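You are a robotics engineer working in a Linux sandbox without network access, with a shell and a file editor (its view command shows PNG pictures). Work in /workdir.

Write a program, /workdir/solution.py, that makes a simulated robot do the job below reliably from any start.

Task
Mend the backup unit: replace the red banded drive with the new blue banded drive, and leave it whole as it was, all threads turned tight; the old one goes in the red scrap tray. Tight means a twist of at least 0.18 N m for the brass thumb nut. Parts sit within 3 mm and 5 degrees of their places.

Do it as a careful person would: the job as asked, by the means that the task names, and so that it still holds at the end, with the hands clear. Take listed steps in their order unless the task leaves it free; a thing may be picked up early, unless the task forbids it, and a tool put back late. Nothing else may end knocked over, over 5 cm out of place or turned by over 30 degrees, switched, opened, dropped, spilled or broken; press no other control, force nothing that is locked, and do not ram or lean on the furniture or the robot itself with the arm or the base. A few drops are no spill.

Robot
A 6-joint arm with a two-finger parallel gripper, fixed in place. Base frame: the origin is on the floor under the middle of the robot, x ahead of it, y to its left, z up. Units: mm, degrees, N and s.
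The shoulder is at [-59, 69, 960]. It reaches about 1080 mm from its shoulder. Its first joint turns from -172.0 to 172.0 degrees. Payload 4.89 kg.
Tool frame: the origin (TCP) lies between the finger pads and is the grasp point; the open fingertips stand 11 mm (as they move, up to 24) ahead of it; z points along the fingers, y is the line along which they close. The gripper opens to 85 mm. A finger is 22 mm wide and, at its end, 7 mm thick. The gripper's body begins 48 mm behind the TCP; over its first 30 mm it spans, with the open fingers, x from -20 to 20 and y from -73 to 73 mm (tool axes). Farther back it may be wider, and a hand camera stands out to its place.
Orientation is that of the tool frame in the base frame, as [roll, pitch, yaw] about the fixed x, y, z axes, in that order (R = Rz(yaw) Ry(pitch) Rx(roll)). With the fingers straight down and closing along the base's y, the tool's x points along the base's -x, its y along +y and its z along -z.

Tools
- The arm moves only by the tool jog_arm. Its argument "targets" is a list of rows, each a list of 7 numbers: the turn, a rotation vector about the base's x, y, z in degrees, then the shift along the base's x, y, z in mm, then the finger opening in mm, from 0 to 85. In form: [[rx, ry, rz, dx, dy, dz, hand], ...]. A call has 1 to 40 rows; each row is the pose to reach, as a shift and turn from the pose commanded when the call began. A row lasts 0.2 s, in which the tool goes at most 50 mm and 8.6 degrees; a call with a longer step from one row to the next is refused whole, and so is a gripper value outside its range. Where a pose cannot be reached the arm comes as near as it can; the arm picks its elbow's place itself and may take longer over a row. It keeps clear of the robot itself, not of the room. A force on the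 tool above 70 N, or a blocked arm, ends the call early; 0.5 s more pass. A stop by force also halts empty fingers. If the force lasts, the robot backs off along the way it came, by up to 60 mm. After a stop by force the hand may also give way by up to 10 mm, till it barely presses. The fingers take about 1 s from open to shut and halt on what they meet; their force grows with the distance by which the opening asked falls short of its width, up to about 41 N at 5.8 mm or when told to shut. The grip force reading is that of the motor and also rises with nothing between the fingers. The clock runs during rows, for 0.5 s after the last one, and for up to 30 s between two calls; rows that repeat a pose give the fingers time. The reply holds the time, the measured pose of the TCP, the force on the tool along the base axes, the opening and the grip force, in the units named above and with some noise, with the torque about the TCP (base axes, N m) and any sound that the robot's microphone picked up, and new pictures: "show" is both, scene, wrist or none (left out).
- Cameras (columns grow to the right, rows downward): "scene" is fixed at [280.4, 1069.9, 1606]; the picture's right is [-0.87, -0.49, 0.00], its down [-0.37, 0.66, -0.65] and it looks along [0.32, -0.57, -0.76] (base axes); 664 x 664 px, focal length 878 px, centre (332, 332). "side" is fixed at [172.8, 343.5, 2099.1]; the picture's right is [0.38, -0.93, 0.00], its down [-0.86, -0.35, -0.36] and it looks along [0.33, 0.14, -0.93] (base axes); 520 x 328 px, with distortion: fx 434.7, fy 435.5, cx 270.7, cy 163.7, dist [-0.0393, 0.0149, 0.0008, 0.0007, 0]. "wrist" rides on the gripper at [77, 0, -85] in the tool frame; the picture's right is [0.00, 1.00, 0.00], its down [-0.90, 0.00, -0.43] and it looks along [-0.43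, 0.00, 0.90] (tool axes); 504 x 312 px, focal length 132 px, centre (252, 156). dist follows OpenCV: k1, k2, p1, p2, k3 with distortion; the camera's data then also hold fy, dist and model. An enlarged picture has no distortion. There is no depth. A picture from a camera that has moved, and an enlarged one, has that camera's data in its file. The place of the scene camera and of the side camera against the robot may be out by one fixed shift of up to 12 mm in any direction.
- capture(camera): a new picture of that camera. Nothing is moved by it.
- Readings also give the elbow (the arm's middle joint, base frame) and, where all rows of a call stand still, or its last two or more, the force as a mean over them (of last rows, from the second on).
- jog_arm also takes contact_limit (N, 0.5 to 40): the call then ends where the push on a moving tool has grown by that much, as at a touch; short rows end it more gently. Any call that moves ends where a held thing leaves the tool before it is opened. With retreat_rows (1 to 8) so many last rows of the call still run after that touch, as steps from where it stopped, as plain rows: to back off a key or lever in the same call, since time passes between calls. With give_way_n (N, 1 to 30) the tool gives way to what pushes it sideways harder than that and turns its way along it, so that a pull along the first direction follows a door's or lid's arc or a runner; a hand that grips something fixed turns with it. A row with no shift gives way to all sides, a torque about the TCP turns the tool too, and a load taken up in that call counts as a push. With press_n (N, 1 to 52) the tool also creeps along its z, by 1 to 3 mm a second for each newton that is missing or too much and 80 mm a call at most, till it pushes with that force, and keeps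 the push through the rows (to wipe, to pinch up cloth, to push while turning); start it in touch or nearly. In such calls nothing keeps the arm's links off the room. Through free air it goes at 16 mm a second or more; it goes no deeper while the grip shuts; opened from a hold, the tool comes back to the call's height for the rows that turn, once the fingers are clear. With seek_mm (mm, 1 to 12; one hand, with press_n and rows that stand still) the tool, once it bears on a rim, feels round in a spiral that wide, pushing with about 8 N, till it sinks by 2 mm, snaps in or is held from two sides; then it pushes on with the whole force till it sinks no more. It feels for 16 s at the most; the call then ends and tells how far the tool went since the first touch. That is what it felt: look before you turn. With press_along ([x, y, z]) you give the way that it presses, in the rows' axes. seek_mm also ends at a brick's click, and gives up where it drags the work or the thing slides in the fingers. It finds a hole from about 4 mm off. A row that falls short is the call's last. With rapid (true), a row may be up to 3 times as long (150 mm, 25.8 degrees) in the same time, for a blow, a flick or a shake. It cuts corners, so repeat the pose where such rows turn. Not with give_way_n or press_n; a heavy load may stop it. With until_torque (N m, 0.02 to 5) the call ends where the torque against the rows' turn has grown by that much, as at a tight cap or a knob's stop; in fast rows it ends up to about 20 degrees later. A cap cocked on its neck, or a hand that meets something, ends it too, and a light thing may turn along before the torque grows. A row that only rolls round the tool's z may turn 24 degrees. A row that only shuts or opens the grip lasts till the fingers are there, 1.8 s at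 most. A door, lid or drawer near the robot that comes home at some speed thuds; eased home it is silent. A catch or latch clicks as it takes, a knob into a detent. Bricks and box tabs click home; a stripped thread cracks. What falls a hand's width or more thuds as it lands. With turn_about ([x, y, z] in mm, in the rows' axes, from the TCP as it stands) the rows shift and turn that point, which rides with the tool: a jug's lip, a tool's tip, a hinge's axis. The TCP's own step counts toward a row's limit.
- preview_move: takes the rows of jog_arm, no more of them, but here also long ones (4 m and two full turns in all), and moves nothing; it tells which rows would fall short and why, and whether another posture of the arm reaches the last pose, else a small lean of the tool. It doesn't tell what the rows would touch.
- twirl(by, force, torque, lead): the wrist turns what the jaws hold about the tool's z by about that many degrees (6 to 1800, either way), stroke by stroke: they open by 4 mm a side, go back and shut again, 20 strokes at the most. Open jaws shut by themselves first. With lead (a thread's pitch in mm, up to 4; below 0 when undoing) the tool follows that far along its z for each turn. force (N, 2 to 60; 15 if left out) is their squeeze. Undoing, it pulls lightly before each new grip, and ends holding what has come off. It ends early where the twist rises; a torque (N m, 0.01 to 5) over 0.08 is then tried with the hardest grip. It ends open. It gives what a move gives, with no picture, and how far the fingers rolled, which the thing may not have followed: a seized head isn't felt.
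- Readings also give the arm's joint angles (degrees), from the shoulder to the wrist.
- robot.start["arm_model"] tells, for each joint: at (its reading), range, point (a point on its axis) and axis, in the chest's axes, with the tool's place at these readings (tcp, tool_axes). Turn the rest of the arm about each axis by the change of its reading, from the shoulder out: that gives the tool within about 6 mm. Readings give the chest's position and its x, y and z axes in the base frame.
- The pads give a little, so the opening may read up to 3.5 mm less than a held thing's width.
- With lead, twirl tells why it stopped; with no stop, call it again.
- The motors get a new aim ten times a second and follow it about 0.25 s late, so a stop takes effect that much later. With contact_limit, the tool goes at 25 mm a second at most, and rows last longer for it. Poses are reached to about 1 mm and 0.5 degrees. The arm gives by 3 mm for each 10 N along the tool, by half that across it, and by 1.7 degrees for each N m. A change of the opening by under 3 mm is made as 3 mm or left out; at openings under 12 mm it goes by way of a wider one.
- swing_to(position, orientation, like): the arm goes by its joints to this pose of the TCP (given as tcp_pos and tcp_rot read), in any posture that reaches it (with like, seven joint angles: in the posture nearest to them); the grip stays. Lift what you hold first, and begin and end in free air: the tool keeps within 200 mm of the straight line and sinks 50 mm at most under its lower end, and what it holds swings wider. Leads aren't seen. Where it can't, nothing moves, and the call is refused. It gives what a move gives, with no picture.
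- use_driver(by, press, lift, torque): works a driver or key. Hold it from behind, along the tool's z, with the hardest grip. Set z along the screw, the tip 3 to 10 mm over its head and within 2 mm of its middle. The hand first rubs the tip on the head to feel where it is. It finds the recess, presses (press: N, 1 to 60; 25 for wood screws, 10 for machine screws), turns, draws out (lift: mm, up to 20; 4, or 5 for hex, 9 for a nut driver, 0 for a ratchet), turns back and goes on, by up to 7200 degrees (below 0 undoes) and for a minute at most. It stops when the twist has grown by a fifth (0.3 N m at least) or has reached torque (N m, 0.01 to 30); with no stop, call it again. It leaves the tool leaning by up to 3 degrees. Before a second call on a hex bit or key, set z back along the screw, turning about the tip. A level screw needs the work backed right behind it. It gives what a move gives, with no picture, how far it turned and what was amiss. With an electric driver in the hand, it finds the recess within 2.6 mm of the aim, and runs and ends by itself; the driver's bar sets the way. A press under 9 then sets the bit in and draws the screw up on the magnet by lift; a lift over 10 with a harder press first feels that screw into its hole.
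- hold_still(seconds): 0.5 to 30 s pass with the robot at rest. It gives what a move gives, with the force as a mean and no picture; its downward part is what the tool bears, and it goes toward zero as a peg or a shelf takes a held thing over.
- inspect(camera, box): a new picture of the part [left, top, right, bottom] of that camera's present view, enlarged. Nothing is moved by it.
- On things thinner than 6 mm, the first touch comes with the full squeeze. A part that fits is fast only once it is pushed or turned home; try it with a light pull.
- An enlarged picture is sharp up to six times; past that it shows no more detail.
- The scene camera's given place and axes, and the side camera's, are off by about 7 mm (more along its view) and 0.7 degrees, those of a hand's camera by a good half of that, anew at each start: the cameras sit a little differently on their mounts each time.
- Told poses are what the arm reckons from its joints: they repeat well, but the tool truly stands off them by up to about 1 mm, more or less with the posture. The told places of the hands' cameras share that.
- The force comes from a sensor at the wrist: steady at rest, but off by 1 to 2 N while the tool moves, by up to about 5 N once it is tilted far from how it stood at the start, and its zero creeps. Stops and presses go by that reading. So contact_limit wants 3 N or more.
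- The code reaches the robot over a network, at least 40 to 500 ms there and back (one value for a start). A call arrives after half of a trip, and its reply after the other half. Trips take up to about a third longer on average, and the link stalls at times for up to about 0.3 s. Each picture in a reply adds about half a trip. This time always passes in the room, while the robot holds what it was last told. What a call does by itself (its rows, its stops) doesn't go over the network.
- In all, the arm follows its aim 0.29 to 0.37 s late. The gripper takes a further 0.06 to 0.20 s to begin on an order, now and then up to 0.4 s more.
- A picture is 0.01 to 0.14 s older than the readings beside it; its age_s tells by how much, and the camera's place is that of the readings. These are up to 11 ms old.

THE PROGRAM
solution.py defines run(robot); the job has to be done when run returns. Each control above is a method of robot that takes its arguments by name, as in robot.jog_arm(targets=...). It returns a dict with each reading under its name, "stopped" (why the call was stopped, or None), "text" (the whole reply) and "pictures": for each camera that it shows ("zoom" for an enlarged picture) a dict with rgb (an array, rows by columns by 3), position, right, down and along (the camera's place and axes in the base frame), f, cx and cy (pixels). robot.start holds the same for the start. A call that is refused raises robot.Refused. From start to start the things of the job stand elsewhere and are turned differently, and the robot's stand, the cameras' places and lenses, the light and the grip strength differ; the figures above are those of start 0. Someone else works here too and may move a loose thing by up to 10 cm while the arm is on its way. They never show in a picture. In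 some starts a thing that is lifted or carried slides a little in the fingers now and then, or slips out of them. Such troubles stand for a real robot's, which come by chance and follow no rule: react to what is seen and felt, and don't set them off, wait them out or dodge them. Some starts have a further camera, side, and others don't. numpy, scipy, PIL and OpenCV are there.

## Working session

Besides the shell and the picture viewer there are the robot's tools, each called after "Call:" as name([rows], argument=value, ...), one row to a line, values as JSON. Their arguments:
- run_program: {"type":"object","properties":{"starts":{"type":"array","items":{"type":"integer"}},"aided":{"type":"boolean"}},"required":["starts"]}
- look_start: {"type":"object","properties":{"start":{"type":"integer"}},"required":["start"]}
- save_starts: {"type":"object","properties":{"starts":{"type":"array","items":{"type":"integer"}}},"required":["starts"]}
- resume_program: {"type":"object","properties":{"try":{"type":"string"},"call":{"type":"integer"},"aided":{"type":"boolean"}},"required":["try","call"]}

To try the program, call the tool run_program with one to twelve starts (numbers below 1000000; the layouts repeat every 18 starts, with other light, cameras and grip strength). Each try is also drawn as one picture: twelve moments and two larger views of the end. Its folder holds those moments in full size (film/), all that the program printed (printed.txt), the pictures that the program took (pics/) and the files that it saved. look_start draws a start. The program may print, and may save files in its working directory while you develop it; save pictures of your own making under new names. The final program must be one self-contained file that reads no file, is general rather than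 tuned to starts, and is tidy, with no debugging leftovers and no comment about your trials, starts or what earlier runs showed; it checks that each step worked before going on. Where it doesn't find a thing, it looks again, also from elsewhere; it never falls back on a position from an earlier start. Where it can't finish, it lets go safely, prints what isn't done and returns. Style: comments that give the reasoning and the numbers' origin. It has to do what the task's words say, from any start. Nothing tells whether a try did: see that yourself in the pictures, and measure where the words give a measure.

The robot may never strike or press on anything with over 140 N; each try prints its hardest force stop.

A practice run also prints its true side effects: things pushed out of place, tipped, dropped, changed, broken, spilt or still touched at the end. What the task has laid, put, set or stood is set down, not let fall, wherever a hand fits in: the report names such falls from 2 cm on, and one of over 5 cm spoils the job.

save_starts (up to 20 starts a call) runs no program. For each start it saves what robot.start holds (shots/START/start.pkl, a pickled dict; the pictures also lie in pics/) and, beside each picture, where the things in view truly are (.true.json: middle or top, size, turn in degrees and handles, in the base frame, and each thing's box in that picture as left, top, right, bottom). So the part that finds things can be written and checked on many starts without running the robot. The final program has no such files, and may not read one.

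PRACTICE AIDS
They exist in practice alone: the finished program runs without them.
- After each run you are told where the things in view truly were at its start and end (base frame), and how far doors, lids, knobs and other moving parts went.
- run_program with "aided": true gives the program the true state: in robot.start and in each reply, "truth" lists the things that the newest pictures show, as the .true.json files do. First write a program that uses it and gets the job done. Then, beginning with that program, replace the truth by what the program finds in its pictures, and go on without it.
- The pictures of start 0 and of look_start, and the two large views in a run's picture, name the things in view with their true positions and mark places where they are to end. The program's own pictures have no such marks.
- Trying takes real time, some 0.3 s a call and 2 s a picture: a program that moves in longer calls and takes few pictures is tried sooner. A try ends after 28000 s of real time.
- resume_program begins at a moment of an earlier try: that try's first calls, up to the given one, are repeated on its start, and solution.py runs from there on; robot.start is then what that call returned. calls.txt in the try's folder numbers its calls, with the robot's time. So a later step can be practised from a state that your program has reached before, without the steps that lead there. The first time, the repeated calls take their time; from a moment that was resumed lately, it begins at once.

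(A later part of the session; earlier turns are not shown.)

```bash
cd /workdir && wc -l src/* && cat dev/build.sh && cat src/00_head.py src/10_sizes.py src/20_geom.py
```

```text
   27 src/00_head.py
   21 src/10_sizes.py
   96 src/20_geom.py
  252 src/30_view.py
  260 src/40_parts.py
  152 src/50_arm.py
  163 src/60_eyes.py
  385 src/70_bench.py
  102 src/75_wrench.py
  301 src/80_job.py
 1759 total
#!/bin/bash
# build.sh [final | extra.py]
cd /workdir
cat src/*.py > solution.py
if [ "$1" != final ]; then
  echo -e '\n\nDEV_RUN = None' >> solution.py
  [ -n "$1" ] && cat "$1" >> solution.py
  cat dev/wrap.py >> solution.py
fi
python3 -m py_compile solution.py && wc -l solution.py
"""Replaces the faulty drive of the backup unit.

Order of work: undo both thumb nuts, lift off the lid and the clamp bar, lay the red banded
drive in the scrap tray, push the blue banded one home, put bar, lid and nuts back, tighten.

The hand camera is calibrated on the two nuts. Every part is looked at just before it is
gripped, looked at again between the fingers before it is set down, and lowered by touch.
Units are mm, degrees, N and N m.
"""
import functools
import itertools

import cv2
import numpy as np
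from scipy.ndimage import gaussian_filter1d, maximum_filter1d
from scipy.optimize import least_squares
from scipy.spatial.transform import Rotation


class Mishap(Exception):
    """A step went wrong in a way that another attempt may mend."""


class Unfinished(Exception):
    """The job cannot go on."""


# ---------------------------------------------------------------- the unit's measures
# Measured on the work with the hand camera and by touch. The unit's frame has its origin
# midway between the tops of the tight nuts, y towards the robot and z up.

STUD = 62.0          # from the middle to either stud
STUD_TIP = -8.0
LID_TOP = -20.0      # the lid's plate; its handle reaches up to 0
BAR_TOP = -23.0
DRIVE_TOP = -33.0
BASE_TOP = -68.0     # the face with the slots
BOARD = -143.0       # the board that unit, tray and spare drive stand on
MAT = -153.0
BACK = -200.0        # behind this y stands the leaflet
LANE = 80.0, 165.0   # the strip of mat along the board's front edge that is kept clear
SLOTS = (-32.0, 0.0, 32.0)
PITCH = 1.0          # M6, right-handed
THREAD = 6.4         # how high a nut's top stands where its thread begins
NUT_OPENING = 38.0   # clears the nut by 6 mm a side, and the lid's handle
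TIGHT = 0.18         # as the task asks


# ---------------------------------------------------------------- geometry

UP = np.array([0.0, 0.0, 1.0])


def vec(*values):
    return np.array(values, float)


def normed(v):
    return v / np.linalg.norm(v)


def turn(rotvec):
    """Rotation matrix of a rotation vector in degrees."""
    return Rotation.from_rotvec(np.array(rotvec, float), degrees=True).as_matrix()


def turn_vector(matrix):
    return Rotation.from_matrix(matrix).as_rotvec(degrees=True)


def swing(a, b):
    """Rotation vector of the shortest turn from one direction to another."""
    axis = np.cross(a, b)
    sine = np.linalg.norm(axis)
    return axis * np.degrees(np.arctan2(sine, a @ b)) / max(sine, 1e-9)


def heading(v):
    return np.degrees(np.arctan2(v[1], v[0]))


def bearing(degrees):
    return vec(np.cos(np.radians(degrees)), np.sin(np.radians(degrees)), 0)


def wrap(degrees, period=360.0):
    return (degrees + period / 2) % period - period / 2


class Pose:
    """A frame: origin p and axes R (columns). a * b chains frames, a(points) maps points."""

    def __init__(self, p=(0, 0, 0), R=np.eye(3)):
        self.p, self.R = np.array(p, float), np.array(R, float)

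    def __call__(self, points):
        return np.asarray(points, float) @ self.R.T + self.p

    def __mul__(self, other):
        return Pose(self(other.p), self.R @ other.R)

    def inv(self):
        return Pose(-self.R.T @ self.p, self.R.T)

    def shifted(self, d):
        return Pose(self.p + d, self.R)

    def turned(self, rotvec, about=None):
        """Turned about a point, or else about its own origin."""
        about = self.p if about is None else about
        R = turn(rotvec)
        return Pose(about + R @ (self.p - about), R @ self.R)

    def nudged(self, x):
        """Shifted by x[:3] and turned by x[3:]."""
        return self.turned(x[3:]).shifted(x[:3])

    @property
    def yaw(self):
        return heading(self.R[:, 0])

    @property
    def tilt(self):
        return np.degrees(np.arccos(np.clip(self.R[2, 2], -1, 1)))


def level(p, yaw=0.0):
    return Pose(p, turn(yaw * UP))


def hand(side, lean=0.0):
    """Tool axes with the fingers down and the camera (tool x) towards the heading `side`.
    A positive lean tips the fingers that way too, which puts the camera on top."""
    return turn(side * UP) @ turn([0, -lean, 0]) @ np.diag([1.0, -1.0, -1.0])


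def corners(low, high):
    return np.array(list(itertools.product(*zip(low, high))), float)


def grid(*axes):
    return np.array(list(itertools.product(*axes)), float)
```

```bash
cd /workdir && cat src/30_view.py src/40_parts.py
```

```text
# ---------------------------------------------------------------- pictures

def yellowness(rgb):
    return (np.minimum(rgb[..., 0], rgb[..., 1]) - rgb[..., 2]) / (rgb.max(-1) + 20)


def blueness(rgb):
    return (rgb[..., 2] - np.maximum(rgb[..., 0], 2 * rgb[..., 1] - rgb[..., 2])) / (rgb.max(-1) + 20)


def redness(rgb):
    return (rgb[..., 0] - rgb[..., 1:].max(-1)) / (rgb.max(-1) + 20)


def darkness(rgb):
    return -0.5 * np.log(rgb.mean(-1) + 20)


def white_balance(rgb):
    """Gains that take the colour cast out: most of a wide picture is grey."""
    log = np.log(rgb[(rgb.min(-1) > 50) & (rgb.max(-1) < 245)] + 1.0)
    return np.exp(-np.median(log - log.mean(1, keepdims=True), axis=0))


def told_camera(picture):
    axes = np.array([picture["right"], picture["down"], picture["along"]]).T
    return Pose(picture["position"], Rotation.from_matrix(axes).as_matrix())


class View:
    """A picture with its pinhole camera."""

    def __init__(self, picture, pose, gains):
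        self.pose, self.f = pose, picture["f"]
        # cx and cy count from the picture's corner, array indices from a pixel's middle.
        self.centre = vec(picture["cx"] - 0.5, picture["cy"] - 0.5)
        self.rgb = (picture["rgb"] * gains).astype(np.float32)
        self.size = np.array(self.rgb.shape[1::-1])

    def project(self, points):
        local = self.pose.inv()(points)
        return self.f * local[..., :2] / np.maximum(local[..., 2:], 1.0) + self.centre

    def ray(self, pixel):
        return normed(self.pose.R @ np.append((pixel - self.centre) / self.f, 1.0))

    def inside(self, pixels, margin=0):
        return np.all((pixels >= margin) & (pixels <= self.size - 1 - margin), axis=-1)

    def colours(self, pixels):
        """Colours at an array of pixels; black outside the picture."""
        rows = np.float32(pixels).reshape(-1, pixels.shape[-2], 2)
        found = cv2.remap(self.rgb, rows[..., 0], rows[..., 1], cv2.INTER_LINEAR)
        return found.reshape(pixels.shape[:-1] + (3,))

    def scale(self, point):
        """Pixels per mm at a point."""
        return self.f / max(self.pose.inv()(point)[2], 1.0)

    def patches(self, mask, least=12):
        """Patches of a mask: pixel area, middle, and the two ends of the longest axis."""
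        mask = cv2.morphologyEx(np.uint8(mask), cv2.MORPH_CLOSE, np.ones((3, 3)))
        mask = cv2.morphologyEx(mask, cv2.MORPH_OPEN, np.ones((2, 2)))
        found = []
        for outline in cv2.findContours(mask, cv2.RETR_LIST, cv2.CHAIN_APPROX_NONE)[0]:
            area = cv2.contourArea(outline, oriented=True)
            if -area >= least:  # holes run the other way round
                middle, (a, b), angle = cv2.minAreaRect(outline)
                half = bearing(angle + 90 * (a < b))[:2] * max(a, b) / 2
                found.append((len(outline) / 2 - area, vec(*middle), middle + np.outer([-1, 1], half)))
        return found


class Plan:
    """A view redrawn to scale on the x-y plane of a frame, `half` mm to each side."""

    def __init__(self, view, frame, half, step):
        self.frame, self.step = frame, step
        self.n = int(half / step)
        ticks = np.arange(-self.n, self.n + 1) * step
        x, y = np.meshgrid(ticks, ticks)
        pixels = view.project(frame(np.dstack([x, y, 0 * x])))
        self.seen = view.inside(pixels)
        self.rgb = view.colours(pixels)

    def point(self, column, row):
        return self.frame([(column - self.n) * self.step, (row - self.n) * self.step, 0])

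    def blobs(self, mask, least):
        """Patches of the mask over `least` mm2, largest first: (frame with x along the
        patch, length, width, area) of the tightest rectangle round each."""
        mask = cv2.morphologyEx(np.uint8(mask & self.seen), cv2.MORPH_OPEN, np.ones((2, 2)))
        found = []
        for outline in cv2.findContours(mask, cv2.RETR_EXTERNAL, cv2.CHAIN_APPROX_NONE)[0]:
            area = (cv2.contourArea(outline) + len(outline) / 2) * self.step ** 2
            if area >= least:
                (column, row), (a, b), angle = cv2.minAreaRect(outline)
                axes = self.frame.R @ turn((angle + 90 * (a < b)) * UP)
                found.append((Pose(self.point(column - 0.5, row - 0.5), axes),
                              (max(a, b) + 1) * self.step, (min(a, b) + 1) * self.step, area))
        return sorted(found, key=lambda blob: -blob[3])


# ---------------------------------------------------------------- fitting shapes to edges
# A shape is a function of the eye's place in the shape's own frame. It returns its visible
# edges as groups (points, tangents, outward directions, feature); the feature is a colour
# measure that falls when the edge is crossed outwards, or None for any change of colour.

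def circle(centre, radius, feature, count=48):
    angle = np.linspace(0, 2 * np.pi, count, endpoint=False)
    out = np.stack([np.cos(angle), np.sin(angle), 0 * angle], 1)
    return vec(*centre) + radius * out, np.cross(UP, out), out, feature


def cylinder_outline(eye, radius, low, high):
    """The silhouette of an upright cylinder's side, with the near halves of its two rims."""
    groups = []
    for z in (low, high):
        points, tangents, out, _ = circle((0, 0, z), radius, None, 48)
        near = out @ eye > radius
        groups.append((points[near], tangents[near], out[near], None))
    run = np.arange(low + 1, high - 0.9, 1.5)
    aside = np.degrees(np.arccos(min(radius / max(np.hypot(*eye[:2]), 1e-6), 1)))
    for out in (bearing(heading(eye) + aside), bearing(heading(eye) - aside)):
        groups.append((radius * out + np.outer(run, UP), np.tile(UP, (len(run), 1)),
                       np.tile(out, (len(run), 1)), None))
    return [group for group in groups if len(group[0]) and aside > 0]


def box_outline(eye, low, high, feature, spacing=2.0, trim=1.5):
    """The silhouette of a box: the edges between a face that is seen and one that is not."""
    bounds, groups = (vec(*low), vec(*high)), []
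    for along in range(3):
        i, j = (along + 1) % 3, (along + 2) % 3
        for si, sj in ((0, 0), (0, 1), (1, 0), (1, 1)):
            out = np.zeros(3)
            out[i], out[j] = 2 * si - 1, 2 * sj - 1
            if ((eye[i] - bounds[si][i]) * out[i] > 0) == ((eye[j] - bounds[sj][j]) * out[j] > 0):
                continue
            run = np.arange(low[along] + trim, high[along] - trim + 0.01, spacing)
            points = np.zeros((len(run), 3))
            points[:, along], points[:, i], points[:, j] = run, bounds[si][i], bounds[sj][j]
            groups.append((points, np.tile(np.eye(3)[along], (len(run), 1)),
                           np.tile(out, (len(run), 1)), feature))
    return groups


def find_edges(view, shape, pose, reach):
    """Searches across each edge of the shape, `reach` mm to either side. Returns the
    shape's points, the pixels found for them, the normals there, and the number sought."""
    found, sought = [], 0
    for points, tangents, outward, feature in shape(pose.inv()(view.pose.p)):
        at = view.project(pose(points))
        along = view.project(pose(points + 0.1 * tangents)) - at
        along /= np.linalg.norm(along, axis=1, keepdims=True) + 1e-9
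        normal = along[:, ::-1] * [1, -1]
        normal *= np.sign(np.sum(normal * (view.project(pose(points + 0.1 * outward)) - at), 1))[:, None]
        span = max(2.5, reach * view.scale(pose(points.mean(0))))
        usable = view.inside(at, 4)
        if not usable.any():
            continue
        points, at, along, normal = points[usable], at[usable], along[usable], normal[usable]
        sought += len(at)
        offsets = np.arange(-np.ceil(span) - 2, np.ceil(span) + 2.1, 0.5)
        line = at[:, None] + offsets[:, None] * normal[:, None]
        profile = sum(view.colours(line + k * along[:, None]) for k in (-1, 0, 1)) / 3
        profile = gaussian_filter1d(profile, 1.5, axis=1)
        if feature is None:
            log = np.log(profile + 20)
            slope = 0.4 * np.linalg.norm(log[:, 4:] - log[:, :-4], axis=2)
        else:
            slope = feature(profile[:, :-4]) - feature(profile[:, 4:])
        offsets = offsets[2:-2]
        slope = slope * view.inside(line[:, 2:-2], 3)
        # Of two edges the one nearer to where it was expected is preferred.
        best = np.argmax((slope * np.exp(-0.5 * (offsets / span) ** 2))[:, 1:-1], 1) + 1
        good = slope[np.arange(len(at)), best] > 0.03  # the grain makes steps of about 0.01
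        # A colour measure is steepest off the edge's middle, so the plain colours place it.
        change = np.linalg.norm(profile[:, 3:-1] - profile[:, 1:-3], axis=2) ** 2 + 1e-6
        offset = offsets[best]
        for _ in range(3):
            weights = change * np.exp(-0.5 * (offsets - offset[:, None]) ** 2)
            offset = weights @ offsets / weights.sum(1)
        found.append((points[good], (at + offset[:, None] * normal)[good], normal[good]))
    if not found:
        return np.zeros((0, 3)), np.zeros((0, 2)), np.zeros((0, 2)), 0
    return (*(np.concatenate(part) for part in zip(*found)), sought)


def fit_shape(views, shape, guess, spread, reaches=(2.5, 1.5, 1.0, 0.6)):
    """The pose near `guess` that lays the shape on the edges of the views, and the share of
    its edge points that then lie on an edge. `spread` tells how far the guess may be off
    (3 shifts in mm, 3 turns in degrees); 0 keeps that part fixed."""
    spread = vec(*spread)
    x, share = np.zeros(6), 0.0
    for reach in reaches:
        edges = [find_edges(view, shape, guess.nudged(x * spread), reach) for view in views]
        if sum(len(edge[0]) for edge in edges) < 12:
            return guess, 0.0

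        def misses(x):
            pose = guess.nudged(x * spread)
            return np.concatenate([np.sum((view.project(pose(points)) - pixels) * normals, 1)
                                   for view, (points, pixels, normals, _) in zip(views, edges)])

        for width in np.maximum(0.8, reach * views[0].scale(guess.p) * vec(0.6, 0.3, 0.15, 0.15)):
            miss = misses(x)
            slopes = np.stack([(misses(x + 1e-3 * e) - miss) / 1e-3 for e in np.eye(6)], 1)
            # Cauchy weights. Neighbouring points err alike, so each counts only as a
            # measurement good to 2 pixels against the guess.
            weights = 0.25 / (1 + (miss / width) ** 2)
            x = x - np.linalg.solve(slopes.T * weights @ slopes + np.eye(6),
                                    slopes.T @ (weights * miss) + x)
        share = np.sum(np.abs(misses(x)) < 1.5) / sum(edge[3] for edge in edges)
    return guess.nudged(x * spread), share


def scan_shape(views, shape, guess, shifts, slack):
    """The best of many shifts of a guess and its score, which tells how much the colour
    changes within `slack` mm across the shape's edges."""
    total, count = np.zeros(len(shifts)), 0
    for view in views:
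        step = max(1.5, slack * view.scale(guess.p))
        for points, _, outward, feature in shape(guess.inv()(view.pose.p)):
            points, outward = points[::2], outward[::2]
            normal = view.project(guess(points + 0.1 * outward)) - view.project(guess(points))
            normal *= step / (np.linalg.norm(normal, axis=1, keepdims=True) + 1e-9)
            at = view.project(guess(points) + shifts[:, None])
            inner, outer = view.colours(at - normal), view.colours(at + normal)
            if feature is None:
                change = 0.4 * np.linalg.norm(np.log((inner + 20) / (outer + 20)), axis=2)
            else:
                change = feature(inner) - feature(outer)
            total += np.sum(np.tanh(change / 0.1) * view.inside(at, step + 1), axis=1)
            count += len(points)
    return guess.shifted(shifts[np.argmax(total)]), total.max() / max(count, 1)


def search_shape(views, shape, guesses, shifts, spread, slack=1.2, tries=6):
    """Fits the shape from the most promising of the shifted guesses, and from the first
    guess as it stands, which wins when all is nearly even."""
    seeds = sorted((scan_shape(views, shape, guess, shifts, slack) for guess in guesses),
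                   key=lambda seed: -seed[1])
    first = fit_shape(views, shape, guesses[0], spread)
    best = max((fit_shape(views, shape, pose, spread) for pose, _ in seeds[:tries]), key=lambda fit: fit[1])
    return best if best[1] > first[1] + 0.02 else first


def around(half, step):
    """Level shifts of up to `half` mm each way."""
    ticks = np.arange(-half, half + 0.01, step)
    return grid(ticks, ticks, (0,))


# ---------------------------------------------------------------- the parts
# A part's frame has its origin in the middle of its top face and z up. The fingers close
# along its y unless it has fallen over.

def bore_shape(eye):
    return [circle((0, 0, 0), 3.35, None, 32)]


def nut_top_shape(eye):
    return bore_shape(eye) + [circle((0, 0, 0), 12.05, None, 64)]


def nut_shape(eye):
    """A knurled head of 26 by 14 mm on a collar of 15.6 by 6 mm."""
    rise = normed(eye - Nut.middle)[2]
    groups = []
    if rise > 0.3:
        groups += nut_top_shape(eye)
    if rise < -0.3:
        groups += [circle((0, 0, -20), 3.35, None, 32), circle((0, 0, -20), 7.8, None, 40)]
    if rise < -0.8:
        groups += [circle((0, 0, -14), 12.6, None, 64)]
    elif rise < 0.7:
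        groups += cylinder_outline(eye, 12.8, -14, 0)
    if abs(rise) < 0.3:
        groups += cylinder_outline(eye, 7.8, -20, -14)
    return groups


def lid_shape(eye):
    return ([circle((x, 0, 0), 4.0, None, 32) for x in (-STUD, STUD)]
            + box_outline(eye, *Lid.solids[1], darkness)
            + box_outline(eye, *Lid.solids[0], None, spacing=8, trim=10))


def bar_shape(eye):
    faces = [z for z, seen in ((0, eye[2] > 20), (-10, eye[2] < -30)) if seen]
    return ([circle((x, 0, z), 3.8, None, 32) for x in (-STUD, STUD) for z in faces]
            + box_outline(eye, *Bar.solids[0], yellowness, spacing=3))


def drive_shape(colour):
    return lambda eye: (box_outline(eye, (-5, -35, -14.5), (5, 35, 0), colour, spacing=1.5)
                        + box_outline(eye, *Drive.solids[0], None, spacing=3))


def tray_shape(eye):
    return box_outline(eye, (-72, -58, -26), (72, 58, 0), redness, spacing=4, trim=6)


def fingertips(width):
    """How far the fingertips stand ahead of the TCP: they swing on 57 mm links, from 24 mm
    when shut to 11 mm when open."""
    return np.sqrt(57 ** 2 - max(width / 2 - 6.5, 0) ** 2) - 33


def finger_drop(R):
    """How far the lowest corner of the fingers hangs under the point where the pads bear,
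    which is 8 mm behind the tips; the fingers are 22 mm wide."""
    return 8 * abs(R[2, 2]) + 11 * abs(R[2, 0])


def poke(point, R):
    """The pose in which the shut fingertips just touch a point from above."""
    return Pose(point + finger_drop(R) * UP - (fingertips(0) - 8) * R[:, 2], R)


class Grip:
    """A way to hold a part: the part's pose in the tool frame, and the width held."""

    def __init__(self, held, width):
        self.held, self.width = held, width
        self.opening = min(width + 18, 85)
        self.pads = vec(0, 0, fingertips(width) - 8)

    def tool(self, pose):
        """The tool's pose that goes with a pose of the part."""
        return pose * self.held.inv()


class Part:
    """A loose part. Each kind has:

    solids         the boxes that it is made of
    widths         its width along each axis that the fingers may close on, the best first
    middle         where the pads are to bear
    free_at, pull  how far it is lifted out of its place, and with how much force at most
    shape, agree   its outline, and the share of that which must be seen to trust a fit
    colour, mask   the colour patch by which it is sought
    mark, ...      that patch's middle and length, and the part's axis that it runs along
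    turns          the turns about that patch in which it may be lying
    size           how far it may reach from that patch
    footprint      half the room that it takes on the mat
    postures       (turn, cost) of the ways to set it down, in the unit's axes
    """

    pose = None   # None while it is in the fingers or lost
    last = None   # its pose when it was last seen or held
    pull, gap, twin_cost = 10, 1.5, 15
    play = (3, 0.5, 5, 0.5, 5, 0.5)   # between the pads it can only slide and swivel
    postures = [((0, 0, 0), 0)]

    def corners(self, pose):
        return pose(np.concatenate([corners(*solid) for solid in self.solids]))

    def bulk(self, pose):
        """Points all through the part, under 12 mm apart."""
        return pose(np.concatenate([grid(*(np.linspace(a, b, (b - a) // 24 * 2 + 3) for a, b in zip(*solid)))
                                    for solid in self.solids]))

    def underside(self, pose):
        """The height that the fingers must stay `gap` mm over."""
        return self.corners(pose)[:, 2].min()

    def twins(self, pose):
        """The poses in which the part looks the same."""
        return [pose, pose * level((0, 0, 0), 180)]

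    def goals(self, pose, cost=0):
        """(pose, cost) of the ways to fill a place; best the same way round as before."""
        return [(twin, cost + self.twin_cost * (k > 0)) for k, twin in enumerate(self.twins(pose))]

    def rests(self, place, unit):
        """The goals for setting the part down on a place."""
        goals = []
        for rotvec, cost in self.postures:
            pose = Pose(R=unit.R @ turn(rotvec))
            low, high = self.corners(pose).min(0), self.corners(pose).max(0)
            goals += self.goals(pose.shifted(place - np.append((low + high)[:2] / 2, low[2])), cost)
        return goals

    def grasp(self, pose, axis, lean):
        """The tool's pose for closing on the part along one of its axes."""
        across, width = pose.R[:, axis], self.widths[axis]
        R = hand(heading(across) + 90, lean)
        R = turn(swing(R[:, 1], across)) @ R
        pads = pose(self.middle)
        drop = finger_drop(R) + (width / 2 + 7) * abs(across[2])
        pads[2] = max(pads[2], self.underside(pose) + self.gap + drop)
        return Pose(pads - (fingertips(width) - 8) * R[:, 2], R)

    def grips(self, pose):
        """(grip, cost) of the ways to take the part when it lies so."""
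        return [(Grip(self.grasp(twin, axis, lean).inv() * pose, width), 12 * (rank > 0))
                for twin in self.twins(pose)
                for rank, (axis, width) in enumerate(self.widths.items()) if abs(twin.R[2, axis]) < 0.7
                for lean in range(-45, 46, 5)]

    def let_down(self, grip, pose):
        """The tool's way from where the part first bears to where it is let go."""
        return [grip.tool(pose)]


class Nut(Part):
    name, threaded = "thumb nut", False
    solids = [((-13, -13, -14), (13, 13, 0)), ((-8, -8, -20), (8, 8, -14))]
    widths, middle, gap, free_at, twin_cost = {1: 26, 2: 20}, vec(0, 0, -9), 3, 16, 0
    shape, agree, colour = staticmethod(nut_shape), 0.65, staticmethod(yellowness)
    play = (0.3, 0.5, 5, 0.5, 3, 0.1)   # one view hardly tells a shift from a drop
    mark, mark_length, mark_axis, size, footprint = vec(0, 0, -7), 29, None, 35, (13, 13)
    # At 47 degrees it rests on the rims of head and collar.
    turns = [(180, 0, 0)] + [tilt * bearing(way) for tilt in (20, 47, 90) for way in range(0, 360, 20)]
    # Turning it over takes two quarter turns, with a rest on its side between them.
    postures = [((0, 0, 0), 0), ((-90, 0, 0), 20), ((0, -90, 0), 22), ((0, 90, 0), 26), ((90, 0, 0), 26)]

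    @staticmethod
    def mask(rgb):
        return (yellowness(rgb) > 0.22) & (redness(rgb) < 0.35)

    def twins(self, pose):
        # The first of them has its x level.
        level_x = pose * level((0, 0, 0), heading(pose.R[2]) + 90) if 1 < pose.tilt < 179 else pose
        return [level_x * level((0, 0, 0), yaw) for yaw in range(0, 360, 30)]


class Lid(Part):
    name = "lid"
    solids = [((-80, -48, -48), (80, 48, 0)), ((-23, -7, 0), (23, 7, 20))]
    widths, middle, free_at = {1: 14, 0: 46}, vec(0, 0, 9), 66
    shape, agree, colour = staticmethod(lid_shape), 0.45, staticmethod(darkness)
    mark, mark_length, mark_axis, size, footprint = vec(0, 0, 12), 48, 0, 100, (80, 48)
    turns = grid(range(-30, 31, 10), range(-30, 31, 10), range(-12, 13, 4))

    @staticmethod
    def mask(rgb):
        """The handle: narrow, and much darker than what is round it."""
        grey = rgb.max(-1)
        return grey < 0.55 * cv2.morphologyEx(grey, cv2.MORPH_CLOSE, np.ones((35, 35)))

    def underside(self, pose):
        return pose.p[2]


class Bar(Part):
    name = "clamp bar"
    solids = [((-72, -9, -10), (72, 9, 0))]
    widths, middle, free_at = {1: 18, 2: 10}, vec(0, 0, -5), 31
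    shape, agree, colour = staticmethod(bar_shape), 0.55, staticmethod(yellowness)
    mask = staticmethod(Nut.mask)
    mark, mark_length, mark_axis, size, footprint = vec(0, 0, -5), 144, 0, 85, (72, 9)
    turns = grid((-30, 0, 30, 90), range(-9, 10, 3), range(-4, 5, 2))
    # From its side it is turned half way, and drops flat when it is let go.
    postures = [((0, 0, 0), 0), ((45, 0, 0), 20), ((-45, 0, 0), 20)]

    def twins(self, pose):
        return super().twins(pose) + super().twins(pose * Pose((0, 0, -10), turn([180, 0, 0])))


class Tray(Part):
    """It is never handled; the origin is level with its rim."""

    solids = [((-72, -58, -26), (72, 58, -22)),
              *(((x, -58, -26), (x + 3, 58, 0)) for x in (-72, 69)),
              *(((-72, y, -26), (72, y + 3, 0)) for y in (-58, 55))]
    colour = staticmethod(redness)


class Drive(Part):
    solids = [((-5, -35, -100), (5, 35, 0))]
    widths, middle, pull, agree = {1: 70, 0: 10}, vec(0, 0, -20), 22, 0.4
    mark, mark_length, mark_axis, size, footprint = vec(0, 0, -6), 70, 1, 100, (50, 50)
    turns = [turn_vector(turn(yaw * UP) @ turn([0, tip, 0]))
             for yaw in (-4, 0, 4) for tip in range(-180, 180, 6)]

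    def __init__(self, name, colour, free_at):
        self.name, self.colour, self.free_at = name, colour, free_at
        self.shape = drive_shape(colour)

    def mask(self, rgb):
        return self.colour(rgb) > 0.33

    def slanted(self, place, ways):
        """Goals for laying the drive flat on a place, with its foot towards one of the ways.
        The hand cannot lie that low, so the foot may have to be set down at a slant."""
        goals = []
        for way, slope in grid(ways, (0, 15, 30, 45, 60)):
            pose = Pose(R=turn(way * UP) @ turn([0, slope - 90, 0]))
            pose = pose.shifted(place + 50 * bearing(way) - pose([-5, 0, -100]))
            goals += [(twin, (slope / 15) ** 2) for twin in self.twins(pose)]
        return goals

    def rests(self, place, unit):
        return self.slanted(place, unit.yaw + vec(0, 90, 180, 270))

    def let_down(self, grip, pose):
        """From a slant the head is lowered round the foot, while the drive swivels between
        the pads, until the fingers are 3 mm over the floor."""
        tool = grip.tool(pose)
        foot = min(pose([[-5, 0, -100], [5, 0, -100]]), key=lambda edge: edge[2])
        pads = tool(grip.pads) - foot
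        length, lowest = np.linalg.norm(pads), finger_drop(tool.R) + 3
        if pose.tilt < 20 or pads[2] < lowest + 2:
            return [tool]
        slopes = np.linspace(np.arcsin(pads[2] / length), np.arcsin(lowest / length), 18)
        return [tool.shifted(length * (np.sin(s) * UP + np.cos(s) * bearing(heading(pads))) - pads)
                for s in slopes]
```

```bash
cd /workdir && cat src/50_arm.py src/60_eyes.py
```

```text
# ---------------------------------------------------------------- the arm

def line(start, goal, step, twist=None):
    """Poses from start to goal, at most `step` mm and 8 degrees apart. `twist` picks the
    way round for the turn about the tool's own axis."""
    tip = swing(start.R[:, 2], goal.R[:, 2])
    roll = heading(((turn(tip) @ start.R).T @ goal.R)[:, 0])
    if twist is not None:
        roll = twist + wrap(roll - twist)
    count = int(max(np.linalg.norm(goal.p - start.p) / step, np.hypot(np.linalg.norm(tip), roll) / 8)) + 1
    return [Pose(start.p + k * (goal.p - start.p), turn(k * tip) @ start.R @ turn(k * roll * UP))
            for k in np.arange(1, count + 1) / count]


class Arm:
    """Moves the tool, and keeps the newest readings. `load` is the part in the fingers and
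    `hold` the grip on it."""

    def __init__(self, robot):
        self.robot, self.load, self.hold, self.opening, self.heard = robot, None, None, 85.0, ""
        self.note(robot.start)
        model = robot.start["arm_model"]
        points, axes, tcp = vec(*model["point"]), vec(*model["axis"]), vec(*model["tcp"])
        self.base = points[0] + robot.start["chest position"]
        self.offset = (tcp - points[0]) @ axes[1]      # of the wrist, beside the arm's plane
        self.link = (points[5] - tcp) @ axes[5]        # between the wrist's joints
        self.wrist = (tcp - points[5]) @ axes[6]       # from the wrist to the TCP
        bones = np.cross(points[[3, 4]] - points[[1, 3]], axes[1])
        # In its last few mm the straight elbow makes the arm slow and inexact.
        self.span = np.linalg.norm(bones, axis=1).sum() - 7

    @property
    def load_pose(self):
        return self.pose * self.hold.held

    def note(self, reply):
        rotation = Rotation.from_euler("xyz", reply["tcp_rot"], degrees=True)
        self.pose = Pose(reply["tcp_pos"], rotation.as_matrix())
        self.force = vec(*reply.get("mean force", reply["ft_force"]))
        self.torque = vec(*reply["ft_torque"])
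        self.width = reply["grip_width"]
        self.heard += str(reply.get("heard") or "")
        # The pads give by up to 3.5 mm.
        if self.load and self.width < self.hold.width - 4:
            part, self.load = self.load, None
            part.last = self.load_pose
            raise Mishap(f"the {part.name} slipped out of the fingers")
        return reply

    def rest(self):
        """Lets the arm come to rest, so that the readings hold for the next picture."""
        self.note(self.robot.hold_still(seconds=0.5))

    def wrist_joints(self, pose):
        """The middles of the wrist's three joints, from the tool back to the forearm."""
        last = pose([0, 0, -self.wrist])
        aside = np.degrees(np.arcsin(min(self.offset / np.hypot(*(last - self.base)[:2]), 1)))
        across = bearing(heading(last - self.base) - aside + 90)
        middle = last - self.link * normed(np.cross(pose.R[:, 2], across))
        return np.array([last, middle, middle - self.offset * across])

    def posture(self, pose):
        """How far upper arm and forearm must stretch for a pose, and the last joint's angle."""
        last, middle, first = self.wrist_joints(pose)
        return np.linalg.norm(first - self.base), -heading(pose.R.T @ (middle - last))

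    def reaches(self, pose):
        stretch, roll = self.posture(pose)
        return stretch <= self.span and abs(roll) <= 168

    def within_reach(self, pose):
        """The pose, drawn towards the robot as far as needed."""
        inward = bearing(heading(self.base - pose.p))
        while self.posture(pose)[0] > self.span and (self.base - pose.p) @ inward > 300:
            pose = pose.shifted(2 * inward)
        return pose

    def follow(self, path, origin=None, **options):
        """Runs through the poses, a row each; False if a stop ended it. The rows count from
        `origin`, where the arm was last sent, or else from where it is."""
        origin = origin or self.pose
        for first in range(0, len(path), 40):
            rows, spin = [], np.zeros(3)
            for pose in path[first:first + 40]:
                before, spin = spin, turn_vector(pose.R @ origin.R.T)
                if spin @ before < -90 ** 2:  # go on past half a turn
                    spin *= 1 - 360 / np.linalg.norm(spin)
                rows.append([float(v) for v in (*spin, *(pose.p - origin.p), self.opening)])
            if self.note(self.robot.jog_arm(targets=rows, **options))["stopped"]:
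                return False
            origin = pose
        return True

    def way(self, start, goal, step):
        """A line of poses that keeps the last joint within its range."""
        return line(start, goal, step, self.posture(goal)[1] - self.posture(start)[1])

    def go(self, *goals):
        """A move through free air; slower with a part in the fingers."""
        path = [self.within_reach(pose) for start, goal in zip((self.pose, *goals), goals)
                for pose in self.way(start, goal, 26 if self.load else 42)]
        if not self.follow(path + path[-1:]) or np.linalg.norm(self.pose.p - path[-1].p) > 8:
            raise Mishap("the arm did not get where it was sent")

    def settle(self, goal):
        """Each move ends up to 1 mm off, so the goal is sought up to three times."""
        for _ in range(3):
            self.go(goal)
            miss = self.pose.inv() * goal
            if np.hypot(*(self.pose.p - goal.p)[:2]) < 0.45 and np.abs(turn_vector(miss.R)).max() < 0.35:
                return

    def feel(self, goal, limit, step=5.0):
        """Moves until the force has changed by `limit`; True if the goal was reached."""
        return self.follow(line(self.pose, self.within_reach(goal), step), contact_limit=limit)

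    def grip(self, opening):
        self.opening, self.load = opening, None
        self.follow([self.pose])

    def rise_to(self, height):
        if self.pose.p[2] < height - 2:
            self.go(self.pose.shifted((height - self.pose.p[2]) * UP))

    def travel(self, goal, height):
        """To the goal by way of a safe height of the TCP."""
        self.rise_to(height)
        self.go(goal.shifted(max(height - goal.p[2], 0) * UP))
        if goal.p[2] < height - 1:
            self.go(goal)


@functools.cache
def hand_points(opening):
    """Points all over fingers, links, body and camera, in the tool frame."""
    tip, half = fingertips(opening), opening / 2
    outline = vec((11, half, tip - 38), (11, half, tip), (11, half + 7, tip), (11, half + 14, tip - 38),
                  (18, min(half + 45, 73), -42), (20, 73, -78), (38, 38, -100), (45, 45, -200))
    edge = np.concatenate([np.linspace(a, b, 6, endpoint=False) for a, b in zip(outline, outline[1:])])
    return np.concatenate([edge * (x, y, 1) for x in (-1, 0, 1) for y in (-1, 1)]
                          + [grid((-20, 0, 20), (-30, -15, 0, 15, 30), (-48,)),
                             grid((-64, -42, 42, 64, 81, 98), (-20, 0, 20), (-75, -115))])


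def distances(points, things):
    """Each point's distance from the nearest of the things (pose, box); negative inside."""
    local = np.array([(points - pose.p) @ pose.R for pose, _ in things])
    bounds = np.array([box for _, box in things], float)[:, :, None]
    beyond = np.maximum(bounds[:, 0] - local, local - bounds[:, 1])
    return (np.linalg.norm(np.maximum(beyond, 0), axis=2) + np.minimum(beyond.max(2), 0)).min(0)


# ---------------------------------------------------------------- seeing

def spot_unit(view, heights):
    """The unit's frame from one picture, or None: two brass patches that are the right size
    when put 124 mm apart on a level, with the black handle between them. The drawings in
    the leaflet are smaller than life and so seem to lie lower: the highest find is taken."""
    found = []
    for pair in itertools.combinations(view.patches(Nut.mask(view.rgb)), 2):
        rays = np.array([view.ray(middle) for _, middle, _ in pair])
        if rays[:, 2].max() > -0.3:
            continue
        rays /= -rays[:, 2:]
        nuts = view.pose.p + rays * 2 * STUD / np.linalg.norm(rays[0] - rays[1])
        frame = level(nuts.mean(0) - Nut.mark, heading(nuts[1] - nuts[0]))
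        if not heights[0] < frame.p[2] < heights[1]:
            continue
        sizes = [np.sqrt(area) / view.scale(nut) for (area, _, _), nut in zip(pair, nuts)]
        handle, plate = (view.colours(view.project(frame(points))) for points in (
            grid((-12, 0, 12), (0,), (-6,)), grid((-60, -30, 0, 30, 60), (-34, 34), (LID_TOP,))))
        # The plate is an even grey, but for glare and what the handle hides.
        bright = np.median(plate)
        even = np.mean(np.abs(np.log((plate + 1) / (bright + 1))).max(1) < 0.3)
        if even > 0.65 and handle.mean(1).max() < 0.65 * bright and max(abs(size - 25) for size in sizes) < 8:
            found.append(frame)
    return max(found, key=lambda frame: frame.p[2], default=None)


def spot_nut(view, guess, half):
    """Where the bore of an upright nut lies, within `half` mm of a guess, and how well the
    picture shows it. Only the nut's two rings are sought, as glare can bleach its colour."""
    pose, share = search_shape([view], nut_top_shape, [guess], around(half, 1.0), (3, 3, 6, 0, 0, 0), 0.8)
    return fit_shape([view], bore_shape, pose, (1, 1, 0, 0, 0, 0), (0.6, 0.4))[0].p, share


def crossing(views, pixels):
    """The point nearest to the rays through a pixel of each view, and by how much they miss."""
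    rays = [view.ray(pixel) for view, pixel in zip(views, pixels)]
    across = [np.eye(3) - np.outer(ray, ray) for ray in rays]
    point = np.linalg.lstsq(sum(across), sum(m @ view.pose.p for m, view in zip(across, views)),
                            rcond=None)[0]
    return point, sum(np.linalg.norm(m @ (point - view.pose.p)) for m, view in zip(across, views))


def sightings(views, patches, part):
    """Rough poses for a part from two views: coloured patches that are seen in both and
    have the length of the part's own."""
    found = []
    for pair in itertools.product(*patches):
        middle, miss = crossing(views, [patch[1] for patch in pair])
        lengths = [np.linalg.norm(patch[2][1] - patch[2][0]) / view.scale(middle)
                   for view, patch in zip(views, pair)]
        if miss > 10 or max(abs(length / part.mark_length - 1) for length in lengths) > 0.33:
            continue
        R = np.eye(3)
        if part.mark_axis is not None:
            first, second = pair[0][2], pair[1][2]
            if (first[1] - first[0]) @ (second[1] - second[0]) < 0:
                second = second[::-1]
            along = np.subtract(*(crossing(views, pixels)[0] for pixels in zip(first, second)))
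            R = turn((heading(along) - 90 * part.mark_axis) * UP)
            if abs(along[2]) > 14:  # less may be the error of the crossing
                R = turn(swing(R[:, part.mark_axis], along)) @ R
        found.append(Pose(middle - R @ part.mark, R))
    return found


def identify(views, part, guess):
    """The part's full pose near a rough one, and the share of its outline that is seen."""
    guesses = [guess] + [guess * Pose().turned(rotvec, part.mark) for rotvec in part.turns]
    shifts = grid(*[np.arange(-6, 6.1, 2)] * 3)
    pose, share = search_shape(views, part.shape, guesses, shifts, (4, 4, 4, 8, 8, 8), 1.6, 60)
    # Most often it rests on one of its faces, which fixes two of its turns.
    pose = part.twins(pose)[0]
    nearest = max(np.concatenate([pose.R.T, -pose.R.T]), key=lambda axis: axis[2])
    flat = pose.turned(swing(nearest, UP), pose(part.mark))
    flat, flat_share = fit_shape(views, part.shape, flat, (3, 3, 3, 0, 0, 3))
    return (flat, flat_share) if flat_share > share - 0.04 else (pose, share)


def bare_mat(view, unit):
    """A plan of the bench round the unit, and where on it the mat is bare: the largest
    bright area near the unit that no edge crosses."""
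    plan = Plan(view, unit.shifted(MAT * UP), 480, 4.0)
    log = cv2.GaussianBlur(np.log(plan.rgb + 20), (0, 0), 1.0)
    slope = np.linalg.norm([*np.gradient(log, axis=(0, 1))], axis=0).max(-1)
    bare = plan.seen & (slope < 0.022) & (plan.rgb.min(-1) > 110)
    labels = cv2.connectedComponents(np.uint8(bare), connectivity=4)[1]
    near = np.hypot(*(np.indices(bare.shape) - plan.n)) * plan.step < 260
    return plan, np.uint8(bare & (labels == np.argmax(np.bincount(labels[near & bare], minlength=1))))


class Eyes:
    """The hand camera. Its pose is taken from the tool's, so that what it measures is right
    in the very readings that the arm is steered by."""

    def __init__(self, arm):
        self.arm, self.lens = arm, arm.robot.start["pictures"]["wrist"]
        self.mount = self.told = arm.pose.inv() * told_camera(self.lens)
        self.gains = white_balance(self.lens["rgb"])

    def wide(self):
        self.arm.rest()
        picture = self.arm.robot.capture(camera="wrist")["pictures"]["wrist"]
        self.gains = white_balance(picture["rgb"])
        return View(picture, self.arm.pose * self.mount, self.gains)

    def look(self, points, margin):
        """An enlarged picture that shows the points with `margin` mm round them."""
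        self.arm.rest()
        lens = View(self.lens, self.arm.pose * self.mount, 1.0)
        points = np.atleast_2d(points)
        pixels, margin = lens.project(points), margin * lens.scale(points.mean(0))
        low, high = pixels.min(0) - margin, pixels.max(0) + margin
        # Sharp up to six times. Whole steps keep the picture's proportions.
        steps = np.clip(np.ceil(((high - low) / lens.size).max() * 24), 4, 24)
        size = lens.size * steps / 24
        low = np.clip(np.round((low + high - size) / 2), 0, lens.size - size)
        reply = self.arm.robot.inspect(camera="wrist", box=[int(v) for v in (*low, *(low + size))])
        return View(reply["pictures"]["zoom"], lens.pose, self.gains)

    def calibrate(self, seen, unit):
        """Corrects the mount so that all sightings (tool pose, stud, view, pixel, weight) of
        the two nuts agree; returns the unit's frame and the largest miss in mm."""
        def misses(x):
            mount, frame = self.told.nudged(x[:6]), level(unit.p + x[6:9], unit.yaw + x[9])
            found = []
            for tool, stud, view, pixel, weight in seen:
                view.pose, nut = tool * mount, frame([stud, 0, 0])
                found += list(weight * (view.project(nut) - pixel) / view.scale(nut))
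            # A sighting is good to 0.15 mm; the mount as told, to 4 mm and 0.4 degrees.
            return np.concatenate([found, 0.15 * x[:3] / 4, 0.15 * x[3:6] / 0.4])

        fit = least_squares(misses, np.zeros(10), loss="soft_l1", f_scale=0.3)
        self.mount = self.told.nudged(fit.x[:6])
        return level(unit.p + fit.x[6:9], unit.yaw + fit.x[9]), np.abs(fit.fun[:-6]).max()

    def confirm(self, part, pose, spread, shifts, hidden=0):
        """The part's pose if it is seen near the given one, else None. A share of its outline
        may be `hidden`."""
        view = self.look(part.corners(pose), 10)
        guesses = [pose.turned(yaw * UP) for yaw in ((0, -2, 2) if spread[5] else (0,))]
        pose, share = search_shape([view], part.shape, guesses, shifts, spread)
        return pose if share >= part.agree - hidden else None

    def in_hand(self):
        """Measures how the load sits between the fingers. Where it is not made out, the
        last measure stands."""
        arm, part = self.arm, self.arm.load
        points = part.corners(arm.load_pose)
        view = self.look(np.concatenate([points, points - 12 * UP]), 4)
        # The fit is made in a frame at the pads, with y along the closing line and z up.
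        across = arm.pose.R[:, 1]
        along = normed(np.cross(across, UP))
        frame = Pose(arm.pose(arm.hold.pads), np.array([along, across, np.cross(along, across)]).T)
        view.pose, pose = frame.inv() * view.pose, frame.inv() * arm.load_pose
        swivels = sorted(range(-16, 17, 2), key=abs)
        guesses = [pose.turned((0, swivel, 0), np.zeros(3)) for swivel in swivels]
        shifts = grid(np.arange(-7.5, 7.6, 1.5), (0,), np.arange(-12, 4, 1.5))
        pose, share = search_shape([view], part.shape, guesses, shifts, part.play)
        if share >= part.agree - 0.1:  # the fingers hide some of it
            arm.hold = Grip(arm.pose.inv() * frame * pose, arm.hold.width)
```

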